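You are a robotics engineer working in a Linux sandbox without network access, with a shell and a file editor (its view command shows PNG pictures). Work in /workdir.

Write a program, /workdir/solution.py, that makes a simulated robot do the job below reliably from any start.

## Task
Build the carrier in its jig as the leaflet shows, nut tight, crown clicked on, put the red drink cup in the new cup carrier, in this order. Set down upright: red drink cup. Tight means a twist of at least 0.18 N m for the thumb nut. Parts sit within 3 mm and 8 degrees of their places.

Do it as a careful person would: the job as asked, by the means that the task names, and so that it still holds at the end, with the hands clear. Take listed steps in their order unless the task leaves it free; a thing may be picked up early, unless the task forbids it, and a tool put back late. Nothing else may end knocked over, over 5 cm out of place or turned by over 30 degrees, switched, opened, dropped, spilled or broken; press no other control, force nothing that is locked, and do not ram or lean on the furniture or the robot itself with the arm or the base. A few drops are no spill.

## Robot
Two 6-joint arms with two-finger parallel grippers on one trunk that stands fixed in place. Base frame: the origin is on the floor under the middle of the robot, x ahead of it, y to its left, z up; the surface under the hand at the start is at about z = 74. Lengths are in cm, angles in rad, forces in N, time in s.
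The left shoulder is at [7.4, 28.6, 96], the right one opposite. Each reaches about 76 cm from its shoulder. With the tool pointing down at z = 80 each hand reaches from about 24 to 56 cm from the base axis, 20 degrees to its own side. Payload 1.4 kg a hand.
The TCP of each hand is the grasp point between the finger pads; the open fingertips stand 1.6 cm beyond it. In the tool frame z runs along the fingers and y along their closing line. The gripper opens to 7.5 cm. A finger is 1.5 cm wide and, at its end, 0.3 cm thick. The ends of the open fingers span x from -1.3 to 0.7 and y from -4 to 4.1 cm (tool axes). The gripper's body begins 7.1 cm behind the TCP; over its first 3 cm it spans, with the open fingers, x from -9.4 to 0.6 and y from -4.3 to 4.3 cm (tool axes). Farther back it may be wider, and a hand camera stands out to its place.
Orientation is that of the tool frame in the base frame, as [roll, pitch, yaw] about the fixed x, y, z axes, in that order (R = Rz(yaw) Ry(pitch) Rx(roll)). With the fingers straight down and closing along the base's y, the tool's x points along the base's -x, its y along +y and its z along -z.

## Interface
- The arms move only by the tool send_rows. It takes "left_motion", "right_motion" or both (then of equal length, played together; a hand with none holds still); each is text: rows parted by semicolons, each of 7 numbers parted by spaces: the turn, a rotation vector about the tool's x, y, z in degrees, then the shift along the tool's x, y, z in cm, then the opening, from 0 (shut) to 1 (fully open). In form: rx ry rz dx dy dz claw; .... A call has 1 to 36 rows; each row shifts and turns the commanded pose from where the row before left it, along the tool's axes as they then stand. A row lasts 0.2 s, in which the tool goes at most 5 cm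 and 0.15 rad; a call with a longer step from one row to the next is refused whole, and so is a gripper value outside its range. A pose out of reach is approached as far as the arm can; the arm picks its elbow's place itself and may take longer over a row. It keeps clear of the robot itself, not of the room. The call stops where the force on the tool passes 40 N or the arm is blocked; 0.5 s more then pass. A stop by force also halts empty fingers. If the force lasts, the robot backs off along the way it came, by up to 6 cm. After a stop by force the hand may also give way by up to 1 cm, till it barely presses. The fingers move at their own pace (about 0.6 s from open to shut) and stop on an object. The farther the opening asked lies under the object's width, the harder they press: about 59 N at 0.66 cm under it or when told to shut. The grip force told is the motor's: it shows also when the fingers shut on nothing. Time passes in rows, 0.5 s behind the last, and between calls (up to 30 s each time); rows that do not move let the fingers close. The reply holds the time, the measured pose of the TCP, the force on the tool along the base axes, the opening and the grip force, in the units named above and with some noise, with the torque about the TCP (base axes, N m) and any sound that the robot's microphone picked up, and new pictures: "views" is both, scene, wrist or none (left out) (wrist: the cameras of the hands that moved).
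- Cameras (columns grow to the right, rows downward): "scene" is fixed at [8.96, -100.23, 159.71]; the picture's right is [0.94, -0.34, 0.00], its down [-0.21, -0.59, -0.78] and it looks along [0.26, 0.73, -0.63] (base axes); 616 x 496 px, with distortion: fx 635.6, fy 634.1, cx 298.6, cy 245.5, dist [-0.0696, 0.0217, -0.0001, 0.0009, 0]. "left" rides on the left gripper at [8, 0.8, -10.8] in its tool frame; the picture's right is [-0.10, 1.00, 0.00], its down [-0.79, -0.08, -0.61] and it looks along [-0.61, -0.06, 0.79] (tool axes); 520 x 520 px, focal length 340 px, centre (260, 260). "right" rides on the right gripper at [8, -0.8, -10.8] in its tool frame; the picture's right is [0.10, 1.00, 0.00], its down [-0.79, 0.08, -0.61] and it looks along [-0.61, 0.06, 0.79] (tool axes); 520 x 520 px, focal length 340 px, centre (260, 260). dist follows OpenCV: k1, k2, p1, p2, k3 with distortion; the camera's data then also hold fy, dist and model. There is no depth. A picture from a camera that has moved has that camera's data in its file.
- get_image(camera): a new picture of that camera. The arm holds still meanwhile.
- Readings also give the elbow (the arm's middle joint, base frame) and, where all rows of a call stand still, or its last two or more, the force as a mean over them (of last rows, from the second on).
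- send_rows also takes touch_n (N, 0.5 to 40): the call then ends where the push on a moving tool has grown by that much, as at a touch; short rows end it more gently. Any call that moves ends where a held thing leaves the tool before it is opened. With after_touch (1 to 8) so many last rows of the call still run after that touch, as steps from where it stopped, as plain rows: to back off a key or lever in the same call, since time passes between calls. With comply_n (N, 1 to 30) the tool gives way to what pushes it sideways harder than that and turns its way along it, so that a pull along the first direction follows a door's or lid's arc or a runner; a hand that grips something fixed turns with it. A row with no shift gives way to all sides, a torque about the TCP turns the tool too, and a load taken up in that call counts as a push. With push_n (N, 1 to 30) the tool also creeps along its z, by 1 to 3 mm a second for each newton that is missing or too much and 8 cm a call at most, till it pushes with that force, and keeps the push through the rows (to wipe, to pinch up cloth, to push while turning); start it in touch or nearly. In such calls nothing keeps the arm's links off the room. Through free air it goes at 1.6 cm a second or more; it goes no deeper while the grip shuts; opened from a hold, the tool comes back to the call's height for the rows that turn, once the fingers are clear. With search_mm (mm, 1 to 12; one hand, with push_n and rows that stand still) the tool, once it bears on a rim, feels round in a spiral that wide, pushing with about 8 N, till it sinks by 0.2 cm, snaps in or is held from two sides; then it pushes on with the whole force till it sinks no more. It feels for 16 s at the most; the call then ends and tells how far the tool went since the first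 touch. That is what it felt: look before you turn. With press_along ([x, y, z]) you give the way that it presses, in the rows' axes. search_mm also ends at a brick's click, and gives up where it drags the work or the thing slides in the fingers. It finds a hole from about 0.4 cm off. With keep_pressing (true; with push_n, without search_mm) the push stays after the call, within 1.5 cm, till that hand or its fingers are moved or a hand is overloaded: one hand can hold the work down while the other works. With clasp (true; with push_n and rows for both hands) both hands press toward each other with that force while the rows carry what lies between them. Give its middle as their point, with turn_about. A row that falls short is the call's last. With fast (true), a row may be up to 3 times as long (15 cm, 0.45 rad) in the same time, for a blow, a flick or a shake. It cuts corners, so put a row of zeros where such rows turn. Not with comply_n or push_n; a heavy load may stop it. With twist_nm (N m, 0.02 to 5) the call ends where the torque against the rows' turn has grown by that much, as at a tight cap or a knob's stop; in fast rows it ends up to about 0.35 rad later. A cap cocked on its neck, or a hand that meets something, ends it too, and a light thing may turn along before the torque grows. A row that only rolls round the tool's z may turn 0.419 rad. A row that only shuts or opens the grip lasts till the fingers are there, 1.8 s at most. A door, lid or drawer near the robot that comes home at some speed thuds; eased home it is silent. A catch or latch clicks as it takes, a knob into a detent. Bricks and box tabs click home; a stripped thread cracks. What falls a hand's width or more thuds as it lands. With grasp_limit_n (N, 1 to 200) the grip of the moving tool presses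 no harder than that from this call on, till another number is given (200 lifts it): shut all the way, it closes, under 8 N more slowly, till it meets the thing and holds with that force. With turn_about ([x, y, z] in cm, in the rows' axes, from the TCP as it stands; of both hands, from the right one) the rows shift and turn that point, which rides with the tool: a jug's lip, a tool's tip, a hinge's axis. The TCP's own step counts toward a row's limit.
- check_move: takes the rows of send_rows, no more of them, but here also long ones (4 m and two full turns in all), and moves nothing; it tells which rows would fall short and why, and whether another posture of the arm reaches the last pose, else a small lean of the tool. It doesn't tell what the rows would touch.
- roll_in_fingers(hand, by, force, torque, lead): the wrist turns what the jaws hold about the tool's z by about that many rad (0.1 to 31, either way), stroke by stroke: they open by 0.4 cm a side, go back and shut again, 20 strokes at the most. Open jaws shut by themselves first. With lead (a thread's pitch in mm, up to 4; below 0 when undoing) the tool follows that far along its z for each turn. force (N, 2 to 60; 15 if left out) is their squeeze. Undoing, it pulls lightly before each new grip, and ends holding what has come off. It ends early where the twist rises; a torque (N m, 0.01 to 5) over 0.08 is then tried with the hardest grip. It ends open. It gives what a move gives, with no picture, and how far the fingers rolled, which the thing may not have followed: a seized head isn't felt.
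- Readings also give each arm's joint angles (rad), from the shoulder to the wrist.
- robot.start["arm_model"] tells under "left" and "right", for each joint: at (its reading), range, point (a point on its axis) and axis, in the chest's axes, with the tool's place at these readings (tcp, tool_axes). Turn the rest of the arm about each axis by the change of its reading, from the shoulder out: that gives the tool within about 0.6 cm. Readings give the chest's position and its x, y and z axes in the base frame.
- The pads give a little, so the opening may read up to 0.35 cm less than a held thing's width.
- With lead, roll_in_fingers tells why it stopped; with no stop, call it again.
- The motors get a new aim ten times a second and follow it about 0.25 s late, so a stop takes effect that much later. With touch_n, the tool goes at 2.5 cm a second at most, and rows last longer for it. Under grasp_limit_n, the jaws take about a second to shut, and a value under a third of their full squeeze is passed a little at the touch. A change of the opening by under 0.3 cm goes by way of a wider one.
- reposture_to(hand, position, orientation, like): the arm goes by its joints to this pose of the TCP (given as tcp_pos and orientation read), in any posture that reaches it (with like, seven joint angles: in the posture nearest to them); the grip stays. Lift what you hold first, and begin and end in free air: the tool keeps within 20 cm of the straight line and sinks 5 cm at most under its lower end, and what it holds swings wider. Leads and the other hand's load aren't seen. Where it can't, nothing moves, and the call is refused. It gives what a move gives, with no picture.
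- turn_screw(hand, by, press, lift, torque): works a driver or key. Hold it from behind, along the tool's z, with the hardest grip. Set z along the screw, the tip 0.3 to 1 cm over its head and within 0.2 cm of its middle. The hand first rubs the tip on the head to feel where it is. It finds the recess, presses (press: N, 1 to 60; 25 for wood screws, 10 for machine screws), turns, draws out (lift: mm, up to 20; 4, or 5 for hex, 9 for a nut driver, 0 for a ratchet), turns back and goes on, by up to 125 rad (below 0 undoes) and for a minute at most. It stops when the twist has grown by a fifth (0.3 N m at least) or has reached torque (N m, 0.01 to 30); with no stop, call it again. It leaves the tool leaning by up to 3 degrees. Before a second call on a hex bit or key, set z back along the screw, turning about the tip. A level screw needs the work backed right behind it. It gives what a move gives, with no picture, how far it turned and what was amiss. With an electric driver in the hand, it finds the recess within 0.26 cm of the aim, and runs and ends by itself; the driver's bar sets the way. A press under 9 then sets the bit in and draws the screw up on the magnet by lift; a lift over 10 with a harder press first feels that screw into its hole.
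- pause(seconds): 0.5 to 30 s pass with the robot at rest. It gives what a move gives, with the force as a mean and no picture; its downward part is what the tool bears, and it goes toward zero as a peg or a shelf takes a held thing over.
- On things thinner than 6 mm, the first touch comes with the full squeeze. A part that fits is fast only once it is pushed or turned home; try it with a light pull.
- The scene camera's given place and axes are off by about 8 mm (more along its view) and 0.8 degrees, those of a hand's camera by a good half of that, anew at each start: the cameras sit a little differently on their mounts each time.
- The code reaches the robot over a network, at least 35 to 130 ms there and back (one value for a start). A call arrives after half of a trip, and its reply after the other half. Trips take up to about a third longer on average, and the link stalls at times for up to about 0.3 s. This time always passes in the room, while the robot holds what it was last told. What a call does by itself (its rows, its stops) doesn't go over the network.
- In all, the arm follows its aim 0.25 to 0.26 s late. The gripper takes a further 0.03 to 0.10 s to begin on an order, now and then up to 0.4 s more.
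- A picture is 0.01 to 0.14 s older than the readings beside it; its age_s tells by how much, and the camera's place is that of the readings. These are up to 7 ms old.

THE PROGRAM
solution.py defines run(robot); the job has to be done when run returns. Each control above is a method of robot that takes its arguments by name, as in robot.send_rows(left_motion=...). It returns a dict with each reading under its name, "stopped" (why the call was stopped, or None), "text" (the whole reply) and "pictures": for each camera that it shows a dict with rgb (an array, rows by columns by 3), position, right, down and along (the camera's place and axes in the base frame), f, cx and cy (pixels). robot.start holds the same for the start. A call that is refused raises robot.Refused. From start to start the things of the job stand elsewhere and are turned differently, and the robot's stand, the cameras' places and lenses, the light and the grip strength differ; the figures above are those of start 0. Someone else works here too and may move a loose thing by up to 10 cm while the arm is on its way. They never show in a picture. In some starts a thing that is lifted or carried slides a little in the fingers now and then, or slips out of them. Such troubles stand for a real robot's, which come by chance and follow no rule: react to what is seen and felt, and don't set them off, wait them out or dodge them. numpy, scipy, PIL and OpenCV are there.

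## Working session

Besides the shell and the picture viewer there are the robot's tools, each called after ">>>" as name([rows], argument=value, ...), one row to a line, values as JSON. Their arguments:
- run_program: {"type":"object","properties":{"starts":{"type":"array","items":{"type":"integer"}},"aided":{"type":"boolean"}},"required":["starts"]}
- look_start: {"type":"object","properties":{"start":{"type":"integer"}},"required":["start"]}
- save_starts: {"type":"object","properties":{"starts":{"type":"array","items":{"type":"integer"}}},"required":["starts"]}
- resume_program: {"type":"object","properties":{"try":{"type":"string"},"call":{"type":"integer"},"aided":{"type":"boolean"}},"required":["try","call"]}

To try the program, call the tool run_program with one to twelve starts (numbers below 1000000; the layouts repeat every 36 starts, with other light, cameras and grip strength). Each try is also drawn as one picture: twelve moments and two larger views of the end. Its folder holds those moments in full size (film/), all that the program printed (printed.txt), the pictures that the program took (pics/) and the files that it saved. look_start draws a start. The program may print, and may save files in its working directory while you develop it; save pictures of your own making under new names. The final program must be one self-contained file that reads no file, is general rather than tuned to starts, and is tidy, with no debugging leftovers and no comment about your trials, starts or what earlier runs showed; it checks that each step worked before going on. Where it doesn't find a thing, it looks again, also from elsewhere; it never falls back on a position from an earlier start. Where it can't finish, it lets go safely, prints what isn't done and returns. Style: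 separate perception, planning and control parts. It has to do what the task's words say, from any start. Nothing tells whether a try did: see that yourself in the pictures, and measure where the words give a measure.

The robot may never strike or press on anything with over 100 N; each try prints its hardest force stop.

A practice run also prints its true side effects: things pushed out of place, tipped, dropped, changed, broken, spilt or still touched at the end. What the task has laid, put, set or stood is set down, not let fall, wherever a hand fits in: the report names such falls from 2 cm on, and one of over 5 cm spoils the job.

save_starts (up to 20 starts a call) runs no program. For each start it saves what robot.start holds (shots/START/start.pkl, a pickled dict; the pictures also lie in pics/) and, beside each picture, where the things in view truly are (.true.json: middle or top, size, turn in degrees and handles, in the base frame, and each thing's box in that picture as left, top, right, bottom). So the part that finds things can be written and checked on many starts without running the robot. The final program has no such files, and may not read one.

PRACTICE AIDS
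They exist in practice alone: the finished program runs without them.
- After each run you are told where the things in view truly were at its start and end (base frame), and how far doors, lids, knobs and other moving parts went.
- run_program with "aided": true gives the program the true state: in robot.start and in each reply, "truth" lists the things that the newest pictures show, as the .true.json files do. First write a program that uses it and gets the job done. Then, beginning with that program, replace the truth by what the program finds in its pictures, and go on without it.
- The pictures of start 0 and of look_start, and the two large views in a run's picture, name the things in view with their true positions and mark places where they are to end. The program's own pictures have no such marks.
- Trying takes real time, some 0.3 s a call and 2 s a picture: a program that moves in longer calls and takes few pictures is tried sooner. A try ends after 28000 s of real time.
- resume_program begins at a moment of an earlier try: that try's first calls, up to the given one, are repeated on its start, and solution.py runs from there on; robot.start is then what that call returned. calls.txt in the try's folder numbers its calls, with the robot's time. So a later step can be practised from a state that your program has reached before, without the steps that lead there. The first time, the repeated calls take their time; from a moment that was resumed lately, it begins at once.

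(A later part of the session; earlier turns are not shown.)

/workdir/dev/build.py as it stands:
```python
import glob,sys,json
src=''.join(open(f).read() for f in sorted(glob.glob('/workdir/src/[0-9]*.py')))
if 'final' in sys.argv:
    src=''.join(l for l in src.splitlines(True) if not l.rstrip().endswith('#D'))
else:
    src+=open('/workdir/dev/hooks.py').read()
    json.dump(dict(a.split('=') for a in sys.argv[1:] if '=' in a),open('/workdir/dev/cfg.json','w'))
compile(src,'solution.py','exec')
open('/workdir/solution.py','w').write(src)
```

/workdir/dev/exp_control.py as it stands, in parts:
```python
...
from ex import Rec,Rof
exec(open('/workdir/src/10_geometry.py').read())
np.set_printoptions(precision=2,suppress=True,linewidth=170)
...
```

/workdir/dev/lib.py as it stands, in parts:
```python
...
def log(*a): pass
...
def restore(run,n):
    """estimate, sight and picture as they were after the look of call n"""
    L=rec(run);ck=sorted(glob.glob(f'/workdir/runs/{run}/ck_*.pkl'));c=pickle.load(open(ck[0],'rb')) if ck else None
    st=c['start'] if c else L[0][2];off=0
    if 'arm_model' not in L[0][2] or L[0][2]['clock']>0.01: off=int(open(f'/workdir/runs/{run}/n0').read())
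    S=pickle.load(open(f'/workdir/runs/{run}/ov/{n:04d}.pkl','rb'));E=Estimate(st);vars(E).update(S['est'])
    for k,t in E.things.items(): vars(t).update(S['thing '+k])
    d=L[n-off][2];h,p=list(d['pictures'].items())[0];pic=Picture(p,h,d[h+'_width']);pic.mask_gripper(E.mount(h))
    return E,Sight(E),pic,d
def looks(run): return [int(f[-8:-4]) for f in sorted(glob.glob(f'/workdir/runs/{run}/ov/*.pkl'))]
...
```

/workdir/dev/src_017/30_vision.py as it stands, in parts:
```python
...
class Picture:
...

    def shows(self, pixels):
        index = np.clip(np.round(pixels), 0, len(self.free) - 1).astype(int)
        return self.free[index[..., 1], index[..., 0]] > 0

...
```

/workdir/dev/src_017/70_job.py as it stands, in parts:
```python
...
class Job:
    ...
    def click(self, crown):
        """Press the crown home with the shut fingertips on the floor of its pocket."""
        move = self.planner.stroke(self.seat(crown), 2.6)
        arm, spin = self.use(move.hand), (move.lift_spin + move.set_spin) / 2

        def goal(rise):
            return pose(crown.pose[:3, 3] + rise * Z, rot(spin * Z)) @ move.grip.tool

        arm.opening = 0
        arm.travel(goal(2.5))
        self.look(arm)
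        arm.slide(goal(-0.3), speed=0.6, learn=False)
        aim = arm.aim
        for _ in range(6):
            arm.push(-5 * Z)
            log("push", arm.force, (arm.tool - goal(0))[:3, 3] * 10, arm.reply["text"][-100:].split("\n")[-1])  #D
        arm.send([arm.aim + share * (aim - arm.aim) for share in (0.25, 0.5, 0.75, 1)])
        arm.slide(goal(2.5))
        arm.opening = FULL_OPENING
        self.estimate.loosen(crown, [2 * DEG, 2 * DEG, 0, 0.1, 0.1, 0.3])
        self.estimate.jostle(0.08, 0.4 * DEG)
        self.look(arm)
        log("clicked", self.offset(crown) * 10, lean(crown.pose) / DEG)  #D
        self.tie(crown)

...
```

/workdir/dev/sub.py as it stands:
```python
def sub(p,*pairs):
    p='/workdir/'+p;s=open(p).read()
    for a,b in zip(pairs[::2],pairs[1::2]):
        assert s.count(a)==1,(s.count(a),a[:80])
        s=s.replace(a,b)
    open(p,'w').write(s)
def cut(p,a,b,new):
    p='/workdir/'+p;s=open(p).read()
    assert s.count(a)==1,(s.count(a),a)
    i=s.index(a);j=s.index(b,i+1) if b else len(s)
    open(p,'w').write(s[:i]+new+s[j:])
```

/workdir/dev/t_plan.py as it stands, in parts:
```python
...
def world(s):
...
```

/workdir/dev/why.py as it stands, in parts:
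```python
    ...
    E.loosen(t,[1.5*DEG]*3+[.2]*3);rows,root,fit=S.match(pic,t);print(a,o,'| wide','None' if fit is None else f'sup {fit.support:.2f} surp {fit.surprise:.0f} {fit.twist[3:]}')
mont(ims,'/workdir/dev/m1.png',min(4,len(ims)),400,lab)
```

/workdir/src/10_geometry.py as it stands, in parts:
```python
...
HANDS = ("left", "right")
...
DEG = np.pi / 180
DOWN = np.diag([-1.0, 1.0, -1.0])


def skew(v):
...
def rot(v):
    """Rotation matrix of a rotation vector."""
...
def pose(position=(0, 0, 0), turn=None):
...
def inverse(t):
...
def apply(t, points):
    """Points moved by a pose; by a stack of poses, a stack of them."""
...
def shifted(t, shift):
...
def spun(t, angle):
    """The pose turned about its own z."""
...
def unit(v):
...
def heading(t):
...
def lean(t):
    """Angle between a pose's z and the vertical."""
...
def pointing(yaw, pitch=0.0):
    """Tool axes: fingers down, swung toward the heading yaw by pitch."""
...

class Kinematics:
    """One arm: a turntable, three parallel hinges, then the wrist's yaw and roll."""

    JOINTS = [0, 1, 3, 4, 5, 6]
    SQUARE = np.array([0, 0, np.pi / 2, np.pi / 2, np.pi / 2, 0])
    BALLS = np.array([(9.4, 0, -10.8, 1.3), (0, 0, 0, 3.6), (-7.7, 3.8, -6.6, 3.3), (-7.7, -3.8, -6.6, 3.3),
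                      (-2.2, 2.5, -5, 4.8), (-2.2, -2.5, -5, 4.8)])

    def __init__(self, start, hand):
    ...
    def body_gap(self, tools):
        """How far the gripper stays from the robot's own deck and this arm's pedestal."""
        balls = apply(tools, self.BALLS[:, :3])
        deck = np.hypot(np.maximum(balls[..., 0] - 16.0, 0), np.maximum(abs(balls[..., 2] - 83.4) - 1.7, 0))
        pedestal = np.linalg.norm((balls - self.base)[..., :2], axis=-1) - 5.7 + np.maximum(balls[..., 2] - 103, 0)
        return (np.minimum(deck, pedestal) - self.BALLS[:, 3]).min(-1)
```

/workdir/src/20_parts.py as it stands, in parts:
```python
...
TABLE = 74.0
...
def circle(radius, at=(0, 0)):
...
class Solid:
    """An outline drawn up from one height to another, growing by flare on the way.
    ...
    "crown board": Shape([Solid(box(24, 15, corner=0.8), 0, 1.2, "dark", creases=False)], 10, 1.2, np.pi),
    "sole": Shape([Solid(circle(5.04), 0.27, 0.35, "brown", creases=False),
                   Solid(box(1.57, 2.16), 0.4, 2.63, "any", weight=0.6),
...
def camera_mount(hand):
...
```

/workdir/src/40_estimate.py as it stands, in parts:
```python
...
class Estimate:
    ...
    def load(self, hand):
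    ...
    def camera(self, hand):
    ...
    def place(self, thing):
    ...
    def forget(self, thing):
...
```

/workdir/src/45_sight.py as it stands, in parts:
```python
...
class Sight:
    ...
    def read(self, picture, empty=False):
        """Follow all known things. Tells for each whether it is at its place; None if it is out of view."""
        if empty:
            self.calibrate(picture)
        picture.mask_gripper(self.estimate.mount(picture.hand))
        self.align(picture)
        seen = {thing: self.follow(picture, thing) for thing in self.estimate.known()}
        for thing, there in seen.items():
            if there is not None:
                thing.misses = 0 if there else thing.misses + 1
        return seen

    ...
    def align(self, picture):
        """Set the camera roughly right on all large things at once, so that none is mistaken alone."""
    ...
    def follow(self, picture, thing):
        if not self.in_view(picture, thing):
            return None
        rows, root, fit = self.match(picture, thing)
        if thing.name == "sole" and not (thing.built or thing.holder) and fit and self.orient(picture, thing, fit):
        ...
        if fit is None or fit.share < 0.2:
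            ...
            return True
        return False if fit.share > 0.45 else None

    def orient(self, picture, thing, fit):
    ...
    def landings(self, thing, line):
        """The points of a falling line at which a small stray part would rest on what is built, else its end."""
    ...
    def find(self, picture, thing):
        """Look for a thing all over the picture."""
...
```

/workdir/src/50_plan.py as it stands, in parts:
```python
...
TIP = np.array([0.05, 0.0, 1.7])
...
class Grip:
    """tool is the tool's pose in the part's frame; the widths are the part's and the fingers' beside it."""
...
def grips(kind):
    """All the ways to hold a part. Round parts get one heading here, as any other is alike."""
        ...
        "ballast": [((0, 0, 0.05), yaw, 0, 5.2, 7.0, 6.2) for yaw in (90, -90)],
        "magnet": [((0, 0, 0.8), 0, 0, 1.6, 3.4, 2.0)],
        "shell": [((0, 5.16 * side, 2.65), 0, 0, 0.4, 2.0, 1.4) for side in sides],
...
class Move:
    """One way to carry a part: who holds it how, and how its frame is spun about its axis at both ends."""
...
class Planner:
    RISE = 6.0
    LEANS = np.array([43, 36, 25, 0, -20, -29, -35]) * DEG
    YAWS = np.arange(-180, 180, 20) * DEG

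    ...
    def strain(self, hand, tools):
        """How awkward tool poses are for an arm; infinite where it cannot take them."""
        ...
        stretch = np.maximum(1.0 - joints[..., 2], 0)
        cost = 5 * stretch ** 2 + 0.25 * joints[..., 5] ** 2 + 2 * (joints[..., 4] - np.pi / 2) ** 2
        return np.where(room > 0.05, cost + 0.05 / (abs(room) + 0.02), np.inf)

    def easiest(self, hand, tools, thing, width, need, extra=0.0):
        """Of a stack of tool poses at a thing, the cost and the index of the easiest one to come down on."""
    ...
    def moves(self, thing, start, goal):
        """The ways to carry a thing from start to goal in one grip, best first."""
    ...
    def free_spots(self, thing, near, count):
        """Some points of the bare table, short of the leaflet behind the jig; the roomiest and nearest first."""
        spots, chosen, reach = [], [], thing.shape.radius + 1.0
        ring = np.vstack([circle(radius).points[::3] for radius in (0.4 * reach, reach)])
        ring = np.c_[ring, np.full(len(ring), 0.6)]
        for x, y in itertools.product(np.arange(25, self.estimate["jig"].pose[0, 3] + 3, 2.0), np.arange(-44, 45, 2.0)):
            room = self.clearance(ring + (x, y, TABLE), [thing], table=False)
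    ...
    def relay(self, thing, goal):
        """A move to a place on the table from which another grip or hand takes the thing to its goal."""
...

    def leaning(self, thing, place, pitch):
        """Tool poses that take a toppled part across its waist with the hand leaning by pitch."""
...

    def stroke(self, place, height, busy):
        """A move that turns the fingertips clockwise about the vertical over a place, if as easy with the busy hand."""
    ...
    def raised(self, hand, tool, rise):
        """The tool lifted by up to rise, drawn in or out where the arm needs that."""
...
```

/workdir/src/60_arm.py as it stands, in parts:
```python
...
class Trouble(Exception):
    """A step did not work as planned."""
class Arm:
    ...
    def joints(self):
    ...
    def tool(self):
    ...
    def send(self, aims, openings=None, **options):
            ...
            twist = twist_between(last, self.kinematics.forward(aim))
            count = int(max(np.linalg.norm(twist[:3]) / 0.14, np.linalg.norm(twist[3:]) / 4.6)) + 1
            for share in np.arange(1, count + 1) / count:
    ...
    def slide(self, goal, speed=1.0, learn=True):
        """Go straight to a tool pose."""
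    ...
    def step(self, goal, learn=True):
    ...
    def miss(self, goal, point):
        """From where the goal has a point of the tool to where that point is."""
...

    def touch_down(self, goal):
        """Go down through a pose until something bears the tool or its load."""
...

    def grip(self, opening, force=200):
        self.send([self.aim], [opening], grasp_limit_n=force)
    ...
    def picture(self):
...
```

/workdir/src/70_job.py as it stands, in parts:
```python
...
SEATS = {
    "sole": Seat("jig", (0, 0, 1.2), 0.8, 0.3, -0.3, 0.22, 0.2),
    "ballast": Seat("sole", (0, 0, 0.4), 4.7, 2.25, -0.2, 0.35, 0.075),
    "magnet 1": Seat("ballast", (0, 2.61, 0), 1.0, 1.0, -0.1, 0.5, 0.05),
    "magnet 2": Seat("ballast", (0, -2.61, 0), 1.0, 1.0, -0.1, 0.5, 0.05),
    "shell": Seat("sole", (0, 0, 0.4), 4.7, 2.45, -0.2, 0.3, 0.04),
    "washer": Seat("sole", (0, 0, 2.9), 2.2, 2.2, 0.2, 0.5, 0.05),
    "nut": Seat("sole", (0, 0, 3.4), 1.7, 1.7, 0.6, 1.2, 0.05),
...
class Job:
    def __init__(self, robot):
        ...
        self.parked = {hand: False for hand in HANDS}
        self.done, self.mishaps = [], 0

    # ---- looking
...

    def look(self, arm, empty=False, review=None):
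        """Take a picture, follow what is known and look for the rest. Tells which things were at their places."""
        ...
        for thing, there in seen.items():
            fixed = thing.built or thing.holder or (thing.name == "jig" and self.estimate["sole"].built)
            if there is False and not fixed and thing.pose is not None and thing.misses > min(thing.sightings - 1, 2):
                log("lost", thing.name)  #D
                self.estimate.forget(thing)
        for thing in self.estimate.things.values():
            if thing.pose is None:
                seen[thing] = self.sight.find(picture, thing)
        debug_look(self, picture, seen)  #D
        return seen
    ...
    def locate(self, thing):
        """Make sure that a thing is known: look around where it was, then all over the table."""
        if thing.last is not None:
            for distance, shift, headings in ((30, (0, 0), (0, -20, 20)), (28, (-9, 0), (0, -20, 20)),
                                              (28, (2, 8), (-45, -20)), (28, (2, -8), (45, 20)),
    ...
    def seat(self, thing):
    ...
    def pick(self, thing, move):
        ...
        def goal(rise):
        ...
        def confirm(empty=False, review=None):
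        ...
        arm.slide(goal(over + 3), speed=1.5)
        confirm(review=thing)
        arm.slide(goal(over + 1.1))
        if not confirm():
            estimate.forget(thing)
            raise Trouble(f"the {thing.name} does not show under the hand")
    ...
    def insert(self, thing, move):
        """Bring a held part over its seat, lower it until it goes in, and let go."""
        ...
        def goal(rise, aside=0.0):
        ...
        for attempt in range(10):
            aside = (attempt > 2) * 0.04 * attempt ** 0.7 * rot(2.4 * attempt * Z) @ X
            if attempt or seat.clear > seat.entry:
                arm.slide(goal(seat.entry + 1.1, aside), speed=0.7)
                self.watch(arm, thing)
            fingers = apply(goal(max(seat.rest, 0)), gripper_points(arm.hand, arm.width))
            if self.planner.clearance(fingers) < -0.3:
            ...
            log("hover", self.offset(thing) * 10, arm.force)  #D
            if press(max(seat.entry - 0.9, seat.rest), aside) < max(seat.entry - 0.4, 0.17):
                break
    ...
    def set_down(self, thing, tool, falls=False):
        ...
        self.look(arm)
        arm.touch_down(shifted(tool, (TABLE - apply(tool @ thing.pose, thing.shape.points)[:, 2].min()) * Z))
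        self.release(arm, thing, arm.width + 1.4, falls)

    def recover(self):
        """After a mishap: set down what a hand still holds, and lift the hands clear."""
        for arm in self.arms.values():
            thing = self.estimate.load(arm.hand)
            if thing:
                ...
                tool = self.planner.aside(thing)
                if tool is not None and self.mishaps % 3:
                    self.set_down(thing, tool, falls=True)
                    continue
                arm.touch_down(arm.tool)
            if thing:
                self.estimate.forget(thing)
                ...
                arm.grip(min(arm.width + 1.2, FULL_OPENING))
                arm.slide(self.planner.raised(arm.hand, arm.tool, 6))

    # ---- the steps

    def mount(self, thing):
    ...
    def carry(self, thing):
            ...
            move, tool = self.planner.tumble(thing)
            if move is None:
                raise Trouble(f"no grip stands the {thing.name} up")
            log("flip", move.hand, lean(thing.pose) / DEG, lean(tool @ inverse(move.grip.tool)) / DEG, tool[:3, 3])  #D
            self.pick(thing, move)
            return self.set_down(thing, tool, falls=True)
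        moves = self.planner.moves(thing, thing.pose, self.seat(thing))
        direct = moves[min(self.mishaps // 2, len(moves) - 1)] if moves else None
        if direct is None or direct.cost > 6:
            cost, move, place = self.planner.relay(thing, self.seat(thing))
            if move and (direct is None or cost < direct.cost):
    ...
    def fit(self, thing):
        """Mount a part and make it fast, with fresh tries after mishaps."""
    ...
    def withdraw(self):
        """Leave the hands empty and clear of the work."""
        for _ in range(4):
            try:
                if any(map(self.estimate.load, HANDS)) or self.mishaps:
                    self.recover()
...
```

```bash
cd /workdir; cat > /tmp/p.py <<'E'
import sys;sys.path.insert(0,'/workdir/dev')
from sub import *
sub('src/20_parts.py','Solid(circle(5.04), 0.27, 0.35, "brown", creases=False),','Solid(circle(5.03), 0.15, 0.4, "brown"),')
sub('src/10_geometry.py','''DOWN = np.diag([-1.0, 1.0, -1.0])
''','''DOWN = np.diag([-1.0, 1.0, -1.0])
DECK_FRONT, DECK_TOP, DECK_BOTTOM = 16.0, 85.1, 81.7
''','''class Kinematics:''','''def behind_deck(eyes, rays, margin):
    """Whether the robot's own deck is in the way of rays that go down from these points."""
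    return (eyes[..., 0] - DECK_FRONT - margin) * rays[..., 2] > (eyes[..., 2] - DECK_TOP).clip(0) * rays[..., 0]


class Kinematics:''',
'''        deck = np.hypot(np.maximum(balls[..., 0] - 16.0, 0), np.maximum(abs(balls[..., 2] - 83.4) - 1.7, 0))
''','''        deck = np.hypot((balls[..., 0] - DECK_FRONT).clip(0), balls[..., 2] - balls[..., 2].clip(DECK_BOTTOM, DECK_TOP))
''')
sub('src/30_vision.py','''    def shows(self, pixels):''','''    def mask_deck(self, camera):
        pixels = np.indices(self.free.shape)[::-1].transpose(1, 2, 0)
        rays = np.dstack([(pixels - self.centre) / self.focal, np.ones(self.free.shape)]) @ camera[:3, :3].T
        self.free[behind_deck(camera[:3, 3], rays, 0.35)] = 0

    def shows(self, pixels):''')
sub('src/45_sight.py','''        self.align(picture)
''','''        picture.mask_deck(self.estimate.camera(picture.hand))
        self.align(picture)
''','''        return False if fit.share > 0.45 else None
''','''        distance = np.linalg.norm((self.estimate.place(thing) - self.estimate.camera(picture.hand))[:3, 3])
        plain = fit.share > 0.45 and distance < 30 + 6 * thing.shape.radius
        return False if plain else None
''')
sub('src/50_plan.py','((0, 0, 0.8), 0, 0, 1.6, 3.4, 2.0)','((0, 0, 1.0), 0, 0, 1.6, 3.4, 2.0)',
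'''        cost = 5 * stretch ** 2 + 0.25 * joints[..., 5] ** 2 + 2 * (joints[..., 4] - np.pi / 2) ** 2
''','''        eyes = (tools @ camera_mount(hand))[..., :3, 3]
        blind = behind_deck(eyes, (tools @ pose(TIP))[..., :3, 3] - eyes, 1.0)
        cost = 5 * stretch ** 2 + 0.25 * joints[..., 5] ** 2 + 2 * (joints[..., 4] - np.pi / 2) ** 2 + blind
''',
'''        """Some points of the bare table, short of the leaflet behind the jig; the roomiest and nearest first."""
        spots, chosen, reach = [], [], thing.shape.radius + 1.0
''','''        """Some points of the bare table, between its edge and the leaflet; the roomiest and nearest first."""
        spots, chosen, reach, middle = [], [], thing.shape.radius + 1.0, self.estimate["jig"].pose[0, 3]
''','''np.arange(25, self.estimate["jig"].pose[0, 3] + 3, 2.0), np.arange(-44, 45, 2.0)):''',
'''np.arange(max(25, middle - self.APRON), middle + 3, 2.0), np.arange(-44, 45, 2.0)):''',
'''    RISE = 6.0
''','''    RISE = 6.0
    APRON = 14.5  # so far in front of the jig's middle there is table to stand things on
''')
cut('src/50_plan.py','    def leaning(self','    def stroke(self','''    def leaning(self, thing, place, pitch, endwise=False):
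        """Tool poses that take a toppled part across its waist, or end to end, with the hand leaning by pitch."""
        waist = apply(place, (thing.shape.height / 2 if endwise else thing.shape.waist) * Z)
        foot = apply(place, thing.shape.points)[:, 2].min()
        along, tools = np.arctan2(place[1, 2], place[0, 2]) + endwise * np.pi / 2, []
        for yaw in (along, along + np.pi) if abs(place[2, 2]) < 0.96 else self.YAWS:
            axes = pointing(yaw, pitch)
            tip = waist + 0.55 * axes[:, 2]
            tip[2] = max(tip[2], foot + 0.08 + 0.55 * abs(np.sin(pitch)))
            tools.append(pose(tip - axes @ TIP, axes))
        return np.array(tools)

    def toppled_grips(self, thing):
        """The grips that fit round a toppled part: (cost, hand, grip)."""
        for hand, pitch, endwise in itertools.product(HANDS, self.LEANS, (False, True)[:1 + (abs(thing.pose[2, 2]) < 0.3)]):
            tools = self.leaning(thing, thing.pose, pitch, endwise)
            width = thing.shape.height if endwise else 2 * thing.shape.radius
            for group in tools[:, None] if len(tools) == 2 else [tools]:
                for spare in (1.6, 0.8):
                    cost, best = self.easiest(hand, group, thing, width + spare, 0.06 * spare)
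                    if cost < np.inf:
                        grip = Grip(inverse(thing.pose) @ group[best], width, width + spare, width + 1.6)
                        yield cost + 3 * (1.6 - spare), hand, grip
                        break

    def tumble(self, thing):
        """A move that turns a toppled part toward upright by leaning the hand, and the tool's pose to let go at.

        One such move turns it by a quarter at most: from upside down onto its side, or from there upright.
        Where that cannot be, it brings the part to a roomier place."""
        options = []
        for (cost, hand, grip), last in itertools.product(self.toppled_grips(thing), self.LEANS):
            tilt = lean(pose(turn=pointing(0, last)) @ inverse(grip.tool)) / DEG
            tilt = min(tilt, 180 - tilt) if thing.shape.reversible else tilt
            left = tilt / 6 if tilt < 25 else 12 + abs(tilt - 90) / 6 if 70 < tilt < 108 else 30 if tilt > 170 else np.inf
            options.append((0.3 * cost + left, hand, grip, last, 70 < tilt < 108))
        spots, best = self.free_spots(thing, (thing.pose[:2, 3] + (34, 0)) / 2, 8), (np.inf, None, None)
        for cost, hand, grip, last, lying in sorted(options, key=lambda option: option[0]):
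            if cost >= best[0] or not spots:
                break
            held = inverse(grip.tool)
            tools = self.landings(thing, held, pointing(0, last), spots)
            more, index = self.easiest(hand, tools, thing, grip.release, 0.1, self.raising(thing, tools @ held) if lying else 0.0)
            if cost + 0.3 * more < best[0]:
                best = cost + 0.3 * more, Move(hand, grip, 0, 0, cost), tools[index]
        return best[1:]

    def raising(self, thing, places):
        """How awkward it would be to begin standing a part up that lies at each of these places."""
        tools = np.array([[self.leaning(thing, place, pitch)[side] for place in places] for pitch, side in ((36 * DEG, 1), (-35 * DEG, 0))])
        return np.min([self.strain(hand, stack) for hand in HANDS for stack in tools], axis=0)

''')
sub('src/60_arm.py','/ 0.14, np.linalg.norm(twist[3:]) / 4.6))','/ 0.125, np.linalg.norm(twist[3:]) / 4.1))')
cut('src/60_arm.py','    def touch_down(','    def grip(','''    def touch_down(self, goal, beyond=2.0):
        """Go down through a pose until something bears the tool or its load. False if nothing does."""
        self.slide(shifted(goal, 0.3 * Z), speed=0.6)
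        for depth in np.arange(0.1, beyond, 0.25):
            self.step(shifted(goal, -depth * Z), learn=False)
            if self.miss(goal, TIP)[2] + depth > 0.6:
                return True
        return False

''')
sub('src/70_job.py','''            fixed = thing.built or thing.holder or (thing.name == "jig" and self.estimate["sole"].built)
            if there is False and not fixed and thing.pose is not None and thing.misses > min(thing.sightings - 1, 2):
                log("lost", thing.name)  #D
                self.estimate.forget(thing)
        for thing in self.estimate.things.values():
            if thing.pose is None:
                seen[thing] = self.sight.find(picture, thing)
''','''            if there is False and self.loose(thing) and thing.misses >= thing.sightings:
                log("lost", thing.name)  #D
                self.estimate.forget(thing)
        for thing in self.estimate.things.values():
            if thing.pose is None or (self.loose(thing) and thing.misses > 1):
                seen[thing] = self.sight.find(picture, thing) or seen.get(thing, False)
''','''    def look(self, arm,''','''    def loose(self, thing):
        """Whether a thing lies about, so that it may be moved unseen."""
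        fixed = thing.built or thing.holder or (thing.name == "jig" and self.estimate["sole"].built)
        return thing.pose is not None and not fixed

    def look(self, arm,''',
'''        if thing.last is not None:
            for distance''','''        if self.loose(thing) and thing.misses > 1:
            self.estimate.forget(thing)
        if thing.last is not None:
            for distance''',
'''        confirm(review=thing)
        arm.slide(goal(over + 1.1))
        if not confirm():
''','''        shown = confirm(review=thing)
        arm.slide(goal(over + 1.1))
        if not (confirm() or shown):
''',
'''            aside = (attempt > 2) * 0.04 * attempt ** 0.7 * rot(2.4 * attempt * Z) @ X
''','''            inward = unit((arm.kinematics.base - self.seat(thing)[:3, 3]) * [1, 1, 0])
            aside = (0.3 * seat.play + 0.04) * np.sqrt(attempt) * rot(2.4 * (attempt - 1) * Z) @ inward
''','''goal(max(seat.rest, 0)), gripper_points''','''goal(max(seat.rest, 0) + 0.4), gripper_points''',
'''max(seat.entry - 0.4, 0.17)''','''max(seat.entry - 0.4, 0.19)''',
'''        arm.touch_down(shifted(tool, (TABLE - apply(tool @ thing.pose, thing.shape.points)[:, 2].min()) * Z))
''','''        if not arm.touch_down(shifted(tool, (TABLE - apply(tool @ thing.pose, thing.shape.points)[:, 2].min()) * Z)):
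            raise Trouble(f"nothing bears the {thing.name}")
''',
'''    def recover(self):
        """After a mishap: set down what a hand still holds, and lift the hands clear."""
''','''    def recover(self):
        """After a mishap: set down what a hand still holds, and lift the hands clear."""
        self.upsets += 1
''','''                if tool is not None and self.mishaps % 3:
''','''                if tool is not None and self.upsets < 4:
''','''                arm.touch_down(arm.tool)
''','''                arm.touch_down(arm.tool, beyond=arm.tool[2, 3] - TABLE)
''','''                arm.slide(self.planner.raised(arm.hand, arm.tool, 6))

''','''                arm.slide(self.planner.raised(arm.hand, arm.tool, 6))
        self.upsets = 0

''','''        self.done, self.mishaps = [], 0
''','''        self.done, self.mishaps, self.upsets = [], 0, 0
''','''            if move is None:
                raise Trouble(f"no grip stands''','''            if move is None:
                self.estimate.forget(thing)
                raise Trouble(f"no grip stands''','''        for _ in range(4):
            try:
                if any(map''','''        for _ in range(6):
            try:
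                if any(map''')
E
python3 /tmp/p.py && sed -i 's/pic.mask_gripper(E.mount(h))$/pic.mask_gripper(E.mount(h));pic.mask_deck(E.camera(h))/' dev/lib.py && python3 dev/why.py 021_3:99:magnet_1 021_3:97:magnet_1; cat dev/t_flip.py
```

```text
021_3:99:magnet_1 sup 1.00 share 0.25 surp 0 | wide sup 1.00 surp 0 [-0.04 -0.01 -0.01]
021_3:97:magnet_1 sup 1.00 share 0.84 surp 0 | wide sup 1.00 surp 0 [ 0.07  0.03 -0.16]
from t_plan import *
for s,R in ((18,rot(np.pi*X)),(30,rot(-147*DEG*Z)@rot(np.pi/2*Y))):
    E=world(s);P=Planner(E);t=E['nut'];c=t.pose[:3,3]
    t.pose=pose((c[0],c[1],75.6),R) if s==18 else pose((c[0],c[1],75.36),R)@pose(-.8*Z)
    for k in range(3):
        t0=time.time();m,tool=P.tumble(t)
        if m is None: print(s,'none');break
        a=t.pose@m.grip.tool;e=tool@inverse(m.grip.tool)
        print(s,m.hand,'lean',np.arccos(-a[2,2])/DEG//1,np.arccos(-tool[2,2])/DEG//1,'tilt',lean(t.pose)/DEG//1,lean(e)/DEG//1,e[:3,3],e[:3,2],f'{time.time()-t0:.1f}s')
        if lean(e)<.5: break
        w=apply(e,1.05*Z);t.pose=pose((w[0],w[1],75.36),rot(np.arctan2(e[1,2],e[0,2])*Z)@rot(np.pi/2*Y))@pose(-1.05*Z) if lean(e)<2.5 else e
# lying magnets at all headings
E=world(1);P=Planner(E);t=E['magnet 1']
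for p in ((30,14),(55,22),(24,0),(60,-25)):
  o=''
  for h in range(0,180,30):
    t.pose=pose((*p,74.8),rot(h*DEG*Z)@rot(np.pi/2*Y))@pose(-Z);m,tool=P.tumble(t)
    o+=' none' if m is None else f' {m.hand[0]}{lean(tool@inverse(m.grip.tool))/DEG:.0f}'
  print(p,o)
```

```bash
cd /workdir/dev; cat > /tmp/t2.py <<'E'
import sys;sys.path.insert(0,'/workdir/dev')
from lib import *
for run in ('021_start3','021_start18'):
    n=looks(run)[-1];E,S,pic,d=restore(run,n);t=E['magnet 2'];P=Planner(E);t0=time.time();m,tool=P.tumble(t)
    print(run,n,apply(inverse(E['ballast'].pose),t.pose[:3,3]),(inverse(E['ballast'].pose)@t.pose)[:3,2],m and (m.hand,m.grip.width,m.grip.approach,m.cost,lean(tool@inverse(m.grip.tool))/DEG,tool[:3,3]),time.time()-t0)
E
python3 /tmp/t2.py; python3 t_flip.py
cat > t_plan2.py <<'E'
from t_plan import *
for s in map(int,sys.argv[1:]):
    E=world(s);P=Planner(E);J=E['jig'].pose;out=f'{s:2d} x{J[0,3]:.0f}'
    for name,g in (('sole',(0,0,1.2)),('ballast',(0,0,1.6)),('magnet 1',(0,2.6,1.6)),('magnet 2',(0,-2.6,1.6)),('shell',(0,0,1.6)),('washer',(0,0,4.1)),('nut',(0,0,4.6)),('crown',(0,0,4.2)),('cup',(0,0,6.8))):
        t=E[name]
        if t.pose is None: out+=f' {name[:3]}:unseen';continue
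        goal=J@pose(g);m=P.moves(t,t.pose,goal)
        if not m or m[0].cost>6:
            c,mv,pl=P.relay(t,goal);out+=f' {name[:3]}:{m[0].cost if m else 99:.0f}/relay {c:.1f} {pl[:2,3] if mv else None}'
        if len(P.free_spots(t,(36,0),8))<3: out+=f' {name[:3]}:spots{len(P.free_spots(t,(36,0),8))}'
        t.pose=goal
    print(out,flush=True)
E
(python3 t_plan2.py $(seq 0 17) > a.txt &) ; python3 t_plan2.py $(seq 18 35) > b.txt; sleep 20; cat a.txt b.txt | paste -sd'|' | fold -w 200
```

```text
021_start3 256 [ 0.13 -2.07  1.26] [-0.14 -0.97 -0.19] ('left', 1.6, 2.4000000000000004, np.float64(15.125859502712938), np.float64(81.009213788464), array([27.22,  3.61, 75.97])) 0.2765066623687744
021_start18 452 [ 0.1  -2.77  0.73] [ 0.06  1.   -0.03] None 0.1984119415283203
18 left lean 43.0 35.0 tilt 180.0 102.0 [35.55  2.45 75.65] [-0.75 -0.63 -0.21] 0.2s
18 right lean 43.0 35.0 tilt 90.0 11.0 [34.92 -7.85 74.16] [ 0.1  -0.18  0.98] 0.2s
30 right lean 43.0 35.0 tilt 90.0 11.0 [ 35.09 -17.86  74.16] [-0.1  -0.18  0.98] 0.2s
(30, 14)  l12 l12 r168 r168 l162 l168
(55, 22)  l168 l161 l168 l12 l12 l12
(24, 0)  r12 l12 l12 r90 r168 r168
(60, -25)  r161 r168 r168 r90 r12 r12
 0 x40| 1 x44| 2 x44| 3 x40| 4 x50 was:99/relay 6.4 [35.  0.]| 5 x50 was:99/relay 6.4 [35.  0.]| 6 x44| 7 x50| 8 x54| 9 x44|10 x40|11 x44|12 x44|13 x50 was:99/relay 6.4 [35.  0.]|14 x50 was:99/relay 6
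.4 [35. -2.]|15 x50|16 x50|17 x44|18 x50|19 x44|20 x40|21 x44|22 x50|23 x54|24 x54 was:7/relay inf None|25 x44|26 x54 bal:99/relay 4.9 [40. -8.] mag:8/relay 2.6 [40. -2.]|27 x44|28 x44|29 x44|30 x50|3
1 x54 was:99/relay inf None|32 x54 was:99/relay inf None|33 x54 cup:99/relay 1.2 [40. 12.]|34 x50|35 x50 mag:unseen
```

```bash
cd /workdir/dev; cat > /tmp/t3.py <<'E'
import sys;sys.path.insert(0,'/workdir/dev')
from t_plan import *
for s in (5,13,24,31,32,8,1):
    E=world(s);P=Planner(E);J=E['jig'].pose;t=E['washer'];B=E['crown board'].pose
    print(s,'washer',t.pose[:3,3],'board',B[:2,3],heading(B)/DEG//1,'local',apply(inverse(B),t.pose[:3,3]),'nut',E['nut'].pose[:3,3],'crown',E['crown'].pose[:3,3],'cup',E['cup'].pose[:2,3])
    out=''
    for a in range(-90,91,15):
        best=(np.inf,);bs=np.inf
        for hand,g in itertools.product(HANDS,grips('washer')):
            tool=spun(t.pose,heading(B)+a*DEG)@g.tool
            c=P.easiest(hand,tool[None],t,g.approach,.1)[0];bs=min(bs,P.strain(hand,tool));best=min(best,(c,))
        out+=f' {a}:{best[0]:.1f}/{bs:.1f}'
    print(out)
E
python3 /tmp/t3.py; cd ..; bash dev/sum.sh 017 5 | fold -w 200
```

```text
5 washer [44.  -9.3 76. ] board [ 50.4 -13.9] -9.0 local [-7.04  3.54  2.  ] nut [ 32.  -11.5  74. ] crown [ 61.7 -17.2  75.2] cup [ 49.  -33.1]
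 -90:0.9/0.6 -75:0.4/0.3 -60:0.2/0.2 -45:0.1/0.1 -30:0.1/0.1 -15:0.2/0.2 0:0.2/0.2 15:0.1/0.1 30:0.1/0.1 45:0.1/0.1 60:0.1/0.1 75:0.2/0.2 90:0.3/0.3
13 washer [43.3 -9.6 76. ] board [ 50.1 -13.5] -3.0 local [-6.99  3.54  2.  ] nut [30.3 10.4 74. ] crown [ 41.5 -28.2  74. ] cup [ 57.4 -34.9]
 -90:0.6/0.5 -75:0.3/0.2 -60:0.1/0.1 -45:0.1/0.1 -30:0.1/0.1 -15:0.3/0.2 0:0.2/0.1 15:0.1/0.1 30:0.1/0.1 45:0.1/0.1 60:0.2/0.1 75:0.3/0.2 90:0.4/0.3
24 washer [ 41.2 -11.6  76. ] board [ 48.5 -14.5] 5.0 local [-7.02  3.53  2.  ] nut [34.2 -8.7 74. ] crown [ 53.7 -14.   75.2] cup [ 56.2 -32.4]
 -90:0.4/0.3 -75:0.2/0.1 -60:0.1/0.1 -45:0.1/0.1 -30:0.2/0.2 -15:0.2/0.2 0:0.1/0.1 15:0.1/0.1 30:0.1/0.1 45:0.1/0.1 60:0.2/0.2 75:0.3/0.2 90:0.5/0.4
31 washer [ 46.  -10.5  76. ] board [ 53.1 -13.7] 2.0 local [-6.98  3.45  2.  ] nut [ 38.3 -15.1  74. ] crown [ 63.5 -12.2  75.2] cup [ 41.3 -29.8]
 -90:0.7/0.6 -75:0.3/0.2 -60:0.1/0.1 -45:0.1/0.1 -30:0.2/0.1 -15:0.2/0.2 0:0.1/0.1 15:0.1/0.1 30:0.1/0.1 45:0.1/0.1 60:0.2/0.2 75:0.3/0.3 90:0.5/0.4
32 washer [47.3 -9.3 76. ] board [ 53.7 -13.7] -8.0 local [-6.95  3.47  2.  ] nut [ 43.9 -21.7  74. ] crown [ 61.1 -21.7  75.2] cup [ 52.4 -36.8]
 -90:1.3/1.0 -75:0.6/0.5 -60:0.3/0.2 -45:0.1/0.1 -30:0.1/0.1 -15:0.2/0.2 0:0.2/0.2 15:0.1/0.1 30:0.1/0.1 45:0.1/0.1 60:0.2/0.1 75:0.3/0.2 90:0.4/0.3
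8 washer [46.1 -4.9 76. ] board [52.6 -9.3] -8.0 local [-7.05  3.45  2.  ] nut [36.4 11.1 74. ] crown [54.7 -9.8 75.2] cup [ 58.1 -28.3]
 -90:0.8/0.6 -75:0.5/0.3 -60:0.2/0.2 -45:0.1/0.1 -30:0.1/0.1 -15:0.2/0.1 0:0.3/0.2 15:0.2/0.1 30:0.1/0.1 45:0.1/0.1 60:0.1/0.1 75:0.2/0.2 90:0.4/0.3
1 washer [37.5 -6.6 76. ] board [44.8 -9.5] 5.0 local [-7.02  3.53  2.  ] nut [29.2  6.7 74. ] crown [52.1 -8.2 75.2] cup [ 42.5 -26.3]
 -90:0.2/0.2 -75:0.1/0.1 -60:0.1/0.1 -45:0.1/0.1 -30:0.2/0.1 -15:0.3/0.2 0:0.2/0.1 15:0.1/0.1 30:0.1/0.1 45:0.1/0.1 60:0.2/0.1 75:0.2/0.2 90:0.4/0.3
## 017_start5
| 20 sole l8 x2 | 54 ball l3 | 87 magn l8 | 120 magn l3 | 151 shel l8 | 188 wash {188 relay right [35. 0. 74.]} l3 | 243 nut l8 x2 | 285 tigh z0.3 | 460 crow r20 x2 | 502 clic <506 snap> | 515 cup r19
 {548 END clock 1031 real 1103} 
```

```bash
cd /workdir; cat > /tmp/p.py <<'E'
import sys;sys.path.insert(0,'/workdir/dev')
from sub import *
sub('src/70_job.py','2.2, 2.2, 0.2, 0.5, 0.05)','2.2, 2.2, 0.4, 0.5, 0.05)',
'''        moves = self.planner.moves(thing, thing.pose, self.seat(thing))
''','''        goal = shifted(self.seat(thing), max(SEATS[thing.name].rest, 0) * Z)
        moves = self.planner.moves(thing, thing.pose, goal)
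''','self.planner.relay(thing, self.seat(thing))','self.planner.relay(thing, goal)')
sub('dev/t_plan2.py',"goal=J@pose(g);","goal=J@pose(g)@pose(max(SEATS[name].rest,0)*Z);","t.pose=goal","t.pose=J@pose(g)")
E
python3 /tmp/p.py; cd dev; (python3 t_plan2.py 4 5 13 14 > a.txt &) ; python3 t_plan2.py 24 31 32 33; cat a.txt; cd ..; python3 dev/build.py
```

```text
24 x54
31 x54
32 x54
33 x54 cup:99/relay 1.2 [40. 12.]
 4 x50
 5 x50
13 x50
14 x50
```

>>> run_program(starts=[18,3,26,4,25,31,33,10], aided=true)

```text
start 18: the program ran to its end; ended at 1840 s after 1090 calls; force stops 0; side effects: none; picture: runs/022_start18/film.png
truly, at the start (base frame, cm): carrier jig middle [49.5, -5.0, 74.8], turned -90.0 degrees; carrier sole middle [55.0, 25.2, 77.7], turned -86.0 degrees; ballast weight middle [42.8, 23.8, 75.7], turned -86.0 degrees; sensor magnet middle [37.2, -3.0, 75.0], turned 160.0 degrees; sensor magnet middle [32.6, 14.5, 75.0], turned -16.0 degrees; carrier shell middle [56.5, 11.5, 77.2], turned -86.0 degrees; washer middle [39.9, -18.4, 76.2], turned -94.0 degrees; thumb nut middle [31.5, -25.1, 74.8], turned 153.0 degrees; carrier crown middle [58.9, -29.6, 76.8], turned 94.0 degrees; red drink cup middle [41.8, -44.2, 78.1], turned -9.0 degrees; new cup carrier top [59.1, -29.6, 77.6], turned 94.0 degrees; crown parts board middle [46.7, -22.4, 75.0], turned -94.0 degrees; sole parts board middle [50.8, 17.9, 74.6], turned -86.0 degrees
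truly, at the end (base frame, cm): carrier jig middle [49.5, -5.0, 74.8], turned -90.0 degrees; carrier sole middle [50.4, -5.0, 77.7], turned -91.0 degrees; carrier shell middle [49.5, -5.1, 77.6], turned -108.0 degrees; washer middle [49.5, -5.1, 78.4], turned -94.0 degrees; thumb nut middle [49.6, -5.0, 79.4], turned -71.0 degrees; carrier crown middle [49.5, -5.1, 80.0], turned 145.0 degrees; red drink cup middle [49.5, -4.8, 85.0], turned 5.0 degrees; new cup carrier top [49.5, -5.1, 80.8], turned 145.0 degrees; crown parts board middle [46.7, -22.4, 75.0], turned -94.0 degrees

start 3: the program ran to its end; ended at 1414 s after 906 calls; force stops 0; side effects: none; picture: runs/022_start3/film.png
truly, at the start (base frame, cm): carrier jig middle [39.5, 5.0, 74.8], turned -90.0 degrees; carrier sole middle [42.0, 40.3, 77.7], turned -82.0 degrees; ballast weight middle [30.0, 38.0, 75.7], turned -82.0 degrees; sensor magnet middle [19.6, 17.5, 75.0], turned 134.0 degrees; sensor magnet middle [21.9, 38.5, 75.0], turned 65.0 degrees; carrier shell middle [44.4, 26.7, 77.2], turned -82.0 degrees; washer middle [30.6, -9.3, 76.2], turned -94.0 degrees; thumb nut middle [21.1, -3.1, 74.8], turned -43.0 degrees; carrier crown middle [50.2, -22.5, 76.7], turned -163.0 degrees; red drink cup middle [30.4, -29.0, 78.1], turned -151.0 degrees; new cup carrier top [50.3, -22.6, 77.5], turned -163.0 degrees; crown parts board middle [37.4, -13.3, 75.0], turned -94.0 degrees; sole parts board middle [38.3, 32.7, 74.6], turned -82.0 degrees
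truly, at the end (base frame, cm): carrier jig middle [39.5, 5.0, 74.8], turned -90.0 degrees; carrier shell middle [39.5, 5.0, 77.6], turned -129.0 degrees; carrier crown middle [39.5, 5.0, 80.0], turned -132.0 degrees; new cup carrier top [39.5, 5.0, 80.8], turned -132.0 degrees; sole parts board middle [38.3, 32.7, 74.6], turned -82.0 degrees; crown parts board middle [37.4, -13.3, 75.0], turned -94.0 degrees

start 26: the program ran to its end; ended at 2333 s after 1326 calls; force stops 0; side effects: none; picture: runs/022_start26/film.png
truly, at the start (base frame, cm): carrier jig middle [54.5, -5.0, 74.8], turned -90.0 degrees; carrier sole middle [60.6, 29.4, 77.7], turned -100.0 degrees; ballast weight middle [48.4, 31.1, 75.7], turned -100.0 degrees; sensor magnet middle [39.1, 0.7, 75.0], turned -75.0 degrees; sensor magnet middle [37.9, 28.8, 75.0], turned 86.0 degrees; carrier shell middle [58.5, 15.7, 77.2], turned -100.0 degrees; washer middle [46.5, -20.7, 76.2], turned -114.0 degrees; thumb nut middle [49.4, -46.5, 74.8], turned 110.0 degrees; carrier crown middle [40.3, -35.9, 75.8], turned 79.0 degrees; red drink cup middle [59.9, -47.0, 78.1], turned 11.0 degrees; new cup carrier top [40.3, -35.9, 76.6], turned 79.0 degrees; crown parts board middle [51.5, -26.7, 75.0], turned -114.0 degrees; sole parts board middle [54.6, 23.4, 74.6], turned -100.0 degrees
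truly, at the end (base frame, cm): carrier jig middle [54.5, -5.0, 74.8], turned -90.0 degrees; carrier sole middle [55.2, -5.0, 77.7], turned -92.0 degrees; carrier shell middle [54.4, -4.9, 77.6], turned -118.0 degrees; carrier crown middle [54.4, -4.9, 80.0], turned 99.0 degrees; red drink cup middle [59.9, -47.0, 78.1], turned 11.0 degrees; new cup carrier top [54.4, -4.9, 80.8], turned 99.0 degrees; crown parts board middle [51.5, -26.8, 75.0], turned -114.0 degrees; sole parts board middle [54.6, 23.4, 74.6], turned -100.0 degrees
Not done: cup (the cup is nowhere to be seen).

start 4: the program ran to its end; ended at 1376 s after 839 calls; force stops 0; side effects: none; picture: runs/022_start4/film.png
truly, at the start (base frame, cm): carrier jig middle [49.5, 5.0, 74.8], turned -90.0 degrees; carrier sole middle [56.6, 35.6, 77.7], turned -107.0 degrees; ballast weight middle [44.7, 38.7, 75.7], turned -107.0 degrees; sensor magnet middle [34.7, -7.6, 75.0], turned 128.0 degrees; sensor magnet middle [40.7, 23.7, 75.4], turned -107.0 degrees; carrier shell middle [53.0, 22.3, 77.2], turned -107.0 degrees; washer middle [46.4, -12.8, 76.2], turned -76.0 degrees; thumb nut middle [35.1, 10.2, 74.8], turned 107.0 degrees; carrier crown middle [56.4, -14.4, 77.0], turned -5.0 degrees; red drink cup middle [56.1, -32.3, 78.1], turned -40.0 degrees; new cup carrier top [56.4, -14.4, 77.8], turned -5.0 degrees; sole parts board middle [50.0, 30.3, 74.6], turned -107.0 degrees; crown parts board middle [54.0, -14.5, 75.0], turned -76.0 degrees
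truly, at the end (base frame, cm): carrier jig middle [49.5, 5.0, 74.8], turned -90.0 degrees; carrier sole middle [50.3, 5.0, 77.7], turned -92.0 degrees; carrier shell middle [49.5, 5.0, 77.6], turned -152.0 degrees; carrier crown middle [49.5, 5.0, 80.0], turned 29.0 degrees; red drink cup middle [49.7, 4.8, 85.0], turned 23.0 degrees; new cup carrier top [49.5, 5.0, 80.8], turned 29.0 degrees; sole parts board middle [50.0, 30.3, 74.6], turned -107.0 degrees

start 25: the program ran to its end; ended at 1086 s after 627 calls; force stops 0; side effects: none; picture: runs/022_start25/film.png
truly, at the start (base frame, cm): carrier jig middle [44.5, 0.0, 74.8], turned -90.0 degrees; carrier sole middle [53.7, 32.3, 77.7], turned -94.0 degrees; ballast weight middle [27.9, 2.4, 74.5], turned 74.0 degrees; sensor magnet middle [30.2, 17.5, 75.0], turned 111.0 degrees; sensor magnet middle [34.2, 6.8, 75.0], turned 179.0 degrees; carrier shell middle [53.2, 18.6, 77.2], turned -94.0 degrees; washer middle [35.5, -15.2, 76.2], turned -85.0 degrees; thumb nut middle [40.2, -30.0, 74.8], turned 153.0 degrees; carrier crown middle [57.7, -21.3, 76.6], turned -78.0 degrees; red drink cup middle [42.1, -44.8, 78.1], turned -33.0 degrees; new cup carrier top [57.8, -21.2, 77.4], turned -78.0 degrees; crown parts board middle [42.8, -18.1, 75.0], turned -85.0 degrees; sole parts board middle [48.5, 25.7, 74.6], turned -94.0 degrees
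truly, at the end (base frame, cm): carrier jig middle [44.5, 0.0, 74.8], turned -90.0 degrees; carrier sole middle [45.2, 0.0, 77.7], turned -92.0 degrees; carrier shell middle [44.4, 0.0, 77.6], turned -115.0 degrees; carrier crown middle [44.4, 0.0, 80.0], turned -28.0 degrees; red drink cup middle [44.6, 0.0, 85.0], turned 3.0 degrees; new cup carrier top [44.4, 0.0, 80.8], turned -28.0 degrees; sole parts board middle [48.5, 25.7, 74.6], turned -94.0 degrees; crown parts board middle [42.8, -18.1, 75.0], turned -85.0 degrees

start 31: the program ran to its end; ended at 1412 s after 826 calls; force stops 0; side effects: none; picture: runs/022_start31/film.png
truly, at the start (base frame, cm): carrier jig middle [54.5, 5.0, 74.8], turned -90.0 degrees; carrier sole middle [61.4, 38.1, 77.7], turned -80.0 degrees; ballast weight middle [49.3, 35.5, 75.7], turned -80.0 degrees; sensor magnet middle [37.7, 21.5, 75.0], turned 169.0 degrees; sensor magnet middle [40.8, 27.4, 75.0], turned 180.0 degrees; carrier shell middle [64.1, 24.5, 77.2], turned -80.0 degrees; washer middle [46.0, -10.5, 76.2], turned -88.0 degrees; thumb nut middle [38.3, -15.1, 74.8], turned 29.0 degrees; carrier crown middle [63.5, -12.2, 77.0], turned 112.0 degrees; red drink cup middle [41.3, -29.8, 78.1], turned 80.0 degrees; new cup carrier top [63.5, -12.2, 77.8], turned 112.0 degrees; crown parts board middle [53.1, -13.7, 75.0], turned -88.0 degrees; sole parts board middle [57.8, 30.3, 74.6], turned -80.0 degrees
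truly, at the end (base frame, cm): carrier jig middle [54.5, 5.0, 74.8], turned -90.0 degrees; carrier shell middle [54.5, 5.0, 77.6], turned -149.0 degrees; carrier crown middle [54.5, 5.0, 80.0], turned 134.0 degrees; red drink cup middle [54.4, 5.0, 85.0], turned 124.0 degrees; new cup carrier top [54.5, 5.0, 80.8], turned 134.0 degrees

start 33: the program ran to its end; ended at 1372 s after 831 calls; force stops 0; side effects: spilled 16 ml or g; something was spilt; picture: runs/022_start33/film.png
truly, at the start (base frame, cm): carrier jig middle [54.5, 15.0, 74.8], turned -90.0 degrees; carrier sole middle [63.1, 49.6, 77.7], turned -90.0 degrees; ballast weight middle [50.8, 49.1, 75.7], turned -90.0 degrees; sensor magnet middle [38.4, 16.9, 75.0], turned 135.0 degrees; sensor magnet middle [43.2, 16.2, 75.0], turned 12.0 degrees; carrier shell middle [63.6, 35.9, 77.2], turned -90.0 degrees; washer middle [44.1, 1.1, 76.2], turned -90.0 degrees; thumb nut middle [44.7, -13.7, 74.8], turned -8.0 degrees; carrier crown middle [58.8, -6.7, 77.0], turned 90.0 degrees; red drink cup middle [48.1, -26.2, 78.1], turned 81.0 degrees; new cup carrier top [58.8, -6.7, 77.8], turned 90.0 degrees; crown parts board middle [51.0, -2.5, 75.0], turned -90.0 degrees; sole parts board middle [58.3, 42.6, 74.6], turned -90.0 degrees
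truly, at the end (base frame, cm): carrier jig middle [54.5, 15.0, 74.8], turned -90.0 degrees; carrier sole middle [55.3, 15.0, 77.7], turned -92.0 degrees; carrier shell middle [54.4, 15.1, 77.6], turned -90.0 degrees; carrier crown middle [54.4, 15.1, 80.0], turned 46.0 degrees; red drink cup middle [54.2, 15.1, 85.0], turned -130.0 degrees; new cup carrier top [54.4, 15.1, 80.8], turned 46.0 degrees; sole parts board middle [58.3, 42.6, 74.6], turned -90.0 degrees

start 10: the program ran to its end; ended at 1032 s after 627 calls; force stops 0; side effects: none; picture: runs/022_start10/film.png
truly, at the start (base frame, cm): carrier jig middle [39.5, -5.0, 74.8], turned -90.0 degrees; carrier sole middle [42.7, 28.9, 77.7], turned -91.0 degrees; ballast weight middle [30.4, 28.6, 75.7], turned -91.0 degrees; sensor magnet middle [22.9, -3.8, 75.0], turned 12.0 degrees; sensor magnet middle [22.1, 1.3, 75.0], turned 101.0 degrees; carrier shell middle [42.8, 15.1, 77.2], turned -91.0 degrees; washer middle [32.6, -21.2, 76.2], turned -98.0 degrees; thumb nut middle [38.7, -46.6, 74.8], turned -81.0 degrees; carrier crown middle [52.1, -27.0, 76.8], turned 155.0 degrees; red drink cup middle [52.2, -42.6, 78.1], turned -116.0 degrees; new cup carrier top [52.3, -27.0, 77.6], turned 155.0 degrees; crown parts board middle [39.0, -25.7, 75.0], turned -98.0 degrees; sole parts board middle [37.8, 22.0, 74.6], turned -91.0 degrees
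truly, at the end (base frame, cm): carrier jig middle [39.5, -5.0, 74.8], turned -90.0 degrees; carrier sole middle [40.3, -5.0, 77.7], turned -92.0 degrees; carrier shell middle [39.5, -5.0, 77.6], turned -101.0 degrees; carrier crown middle [39.5, -5.0, 80.0], turned 178.0 degrees; red drink cup middle [39.5, -5.2, 85.0], turned -71.0 degrees; new cup carrier top [39.5, -5.0, 80.8], turned 178.0 degrees; crown parts board middle [39.0, -25.7, 75.0], turned -98.0 degrees; sole parts board middle [37.8, 22.0, 74.6], turned -91.0 degrees
```

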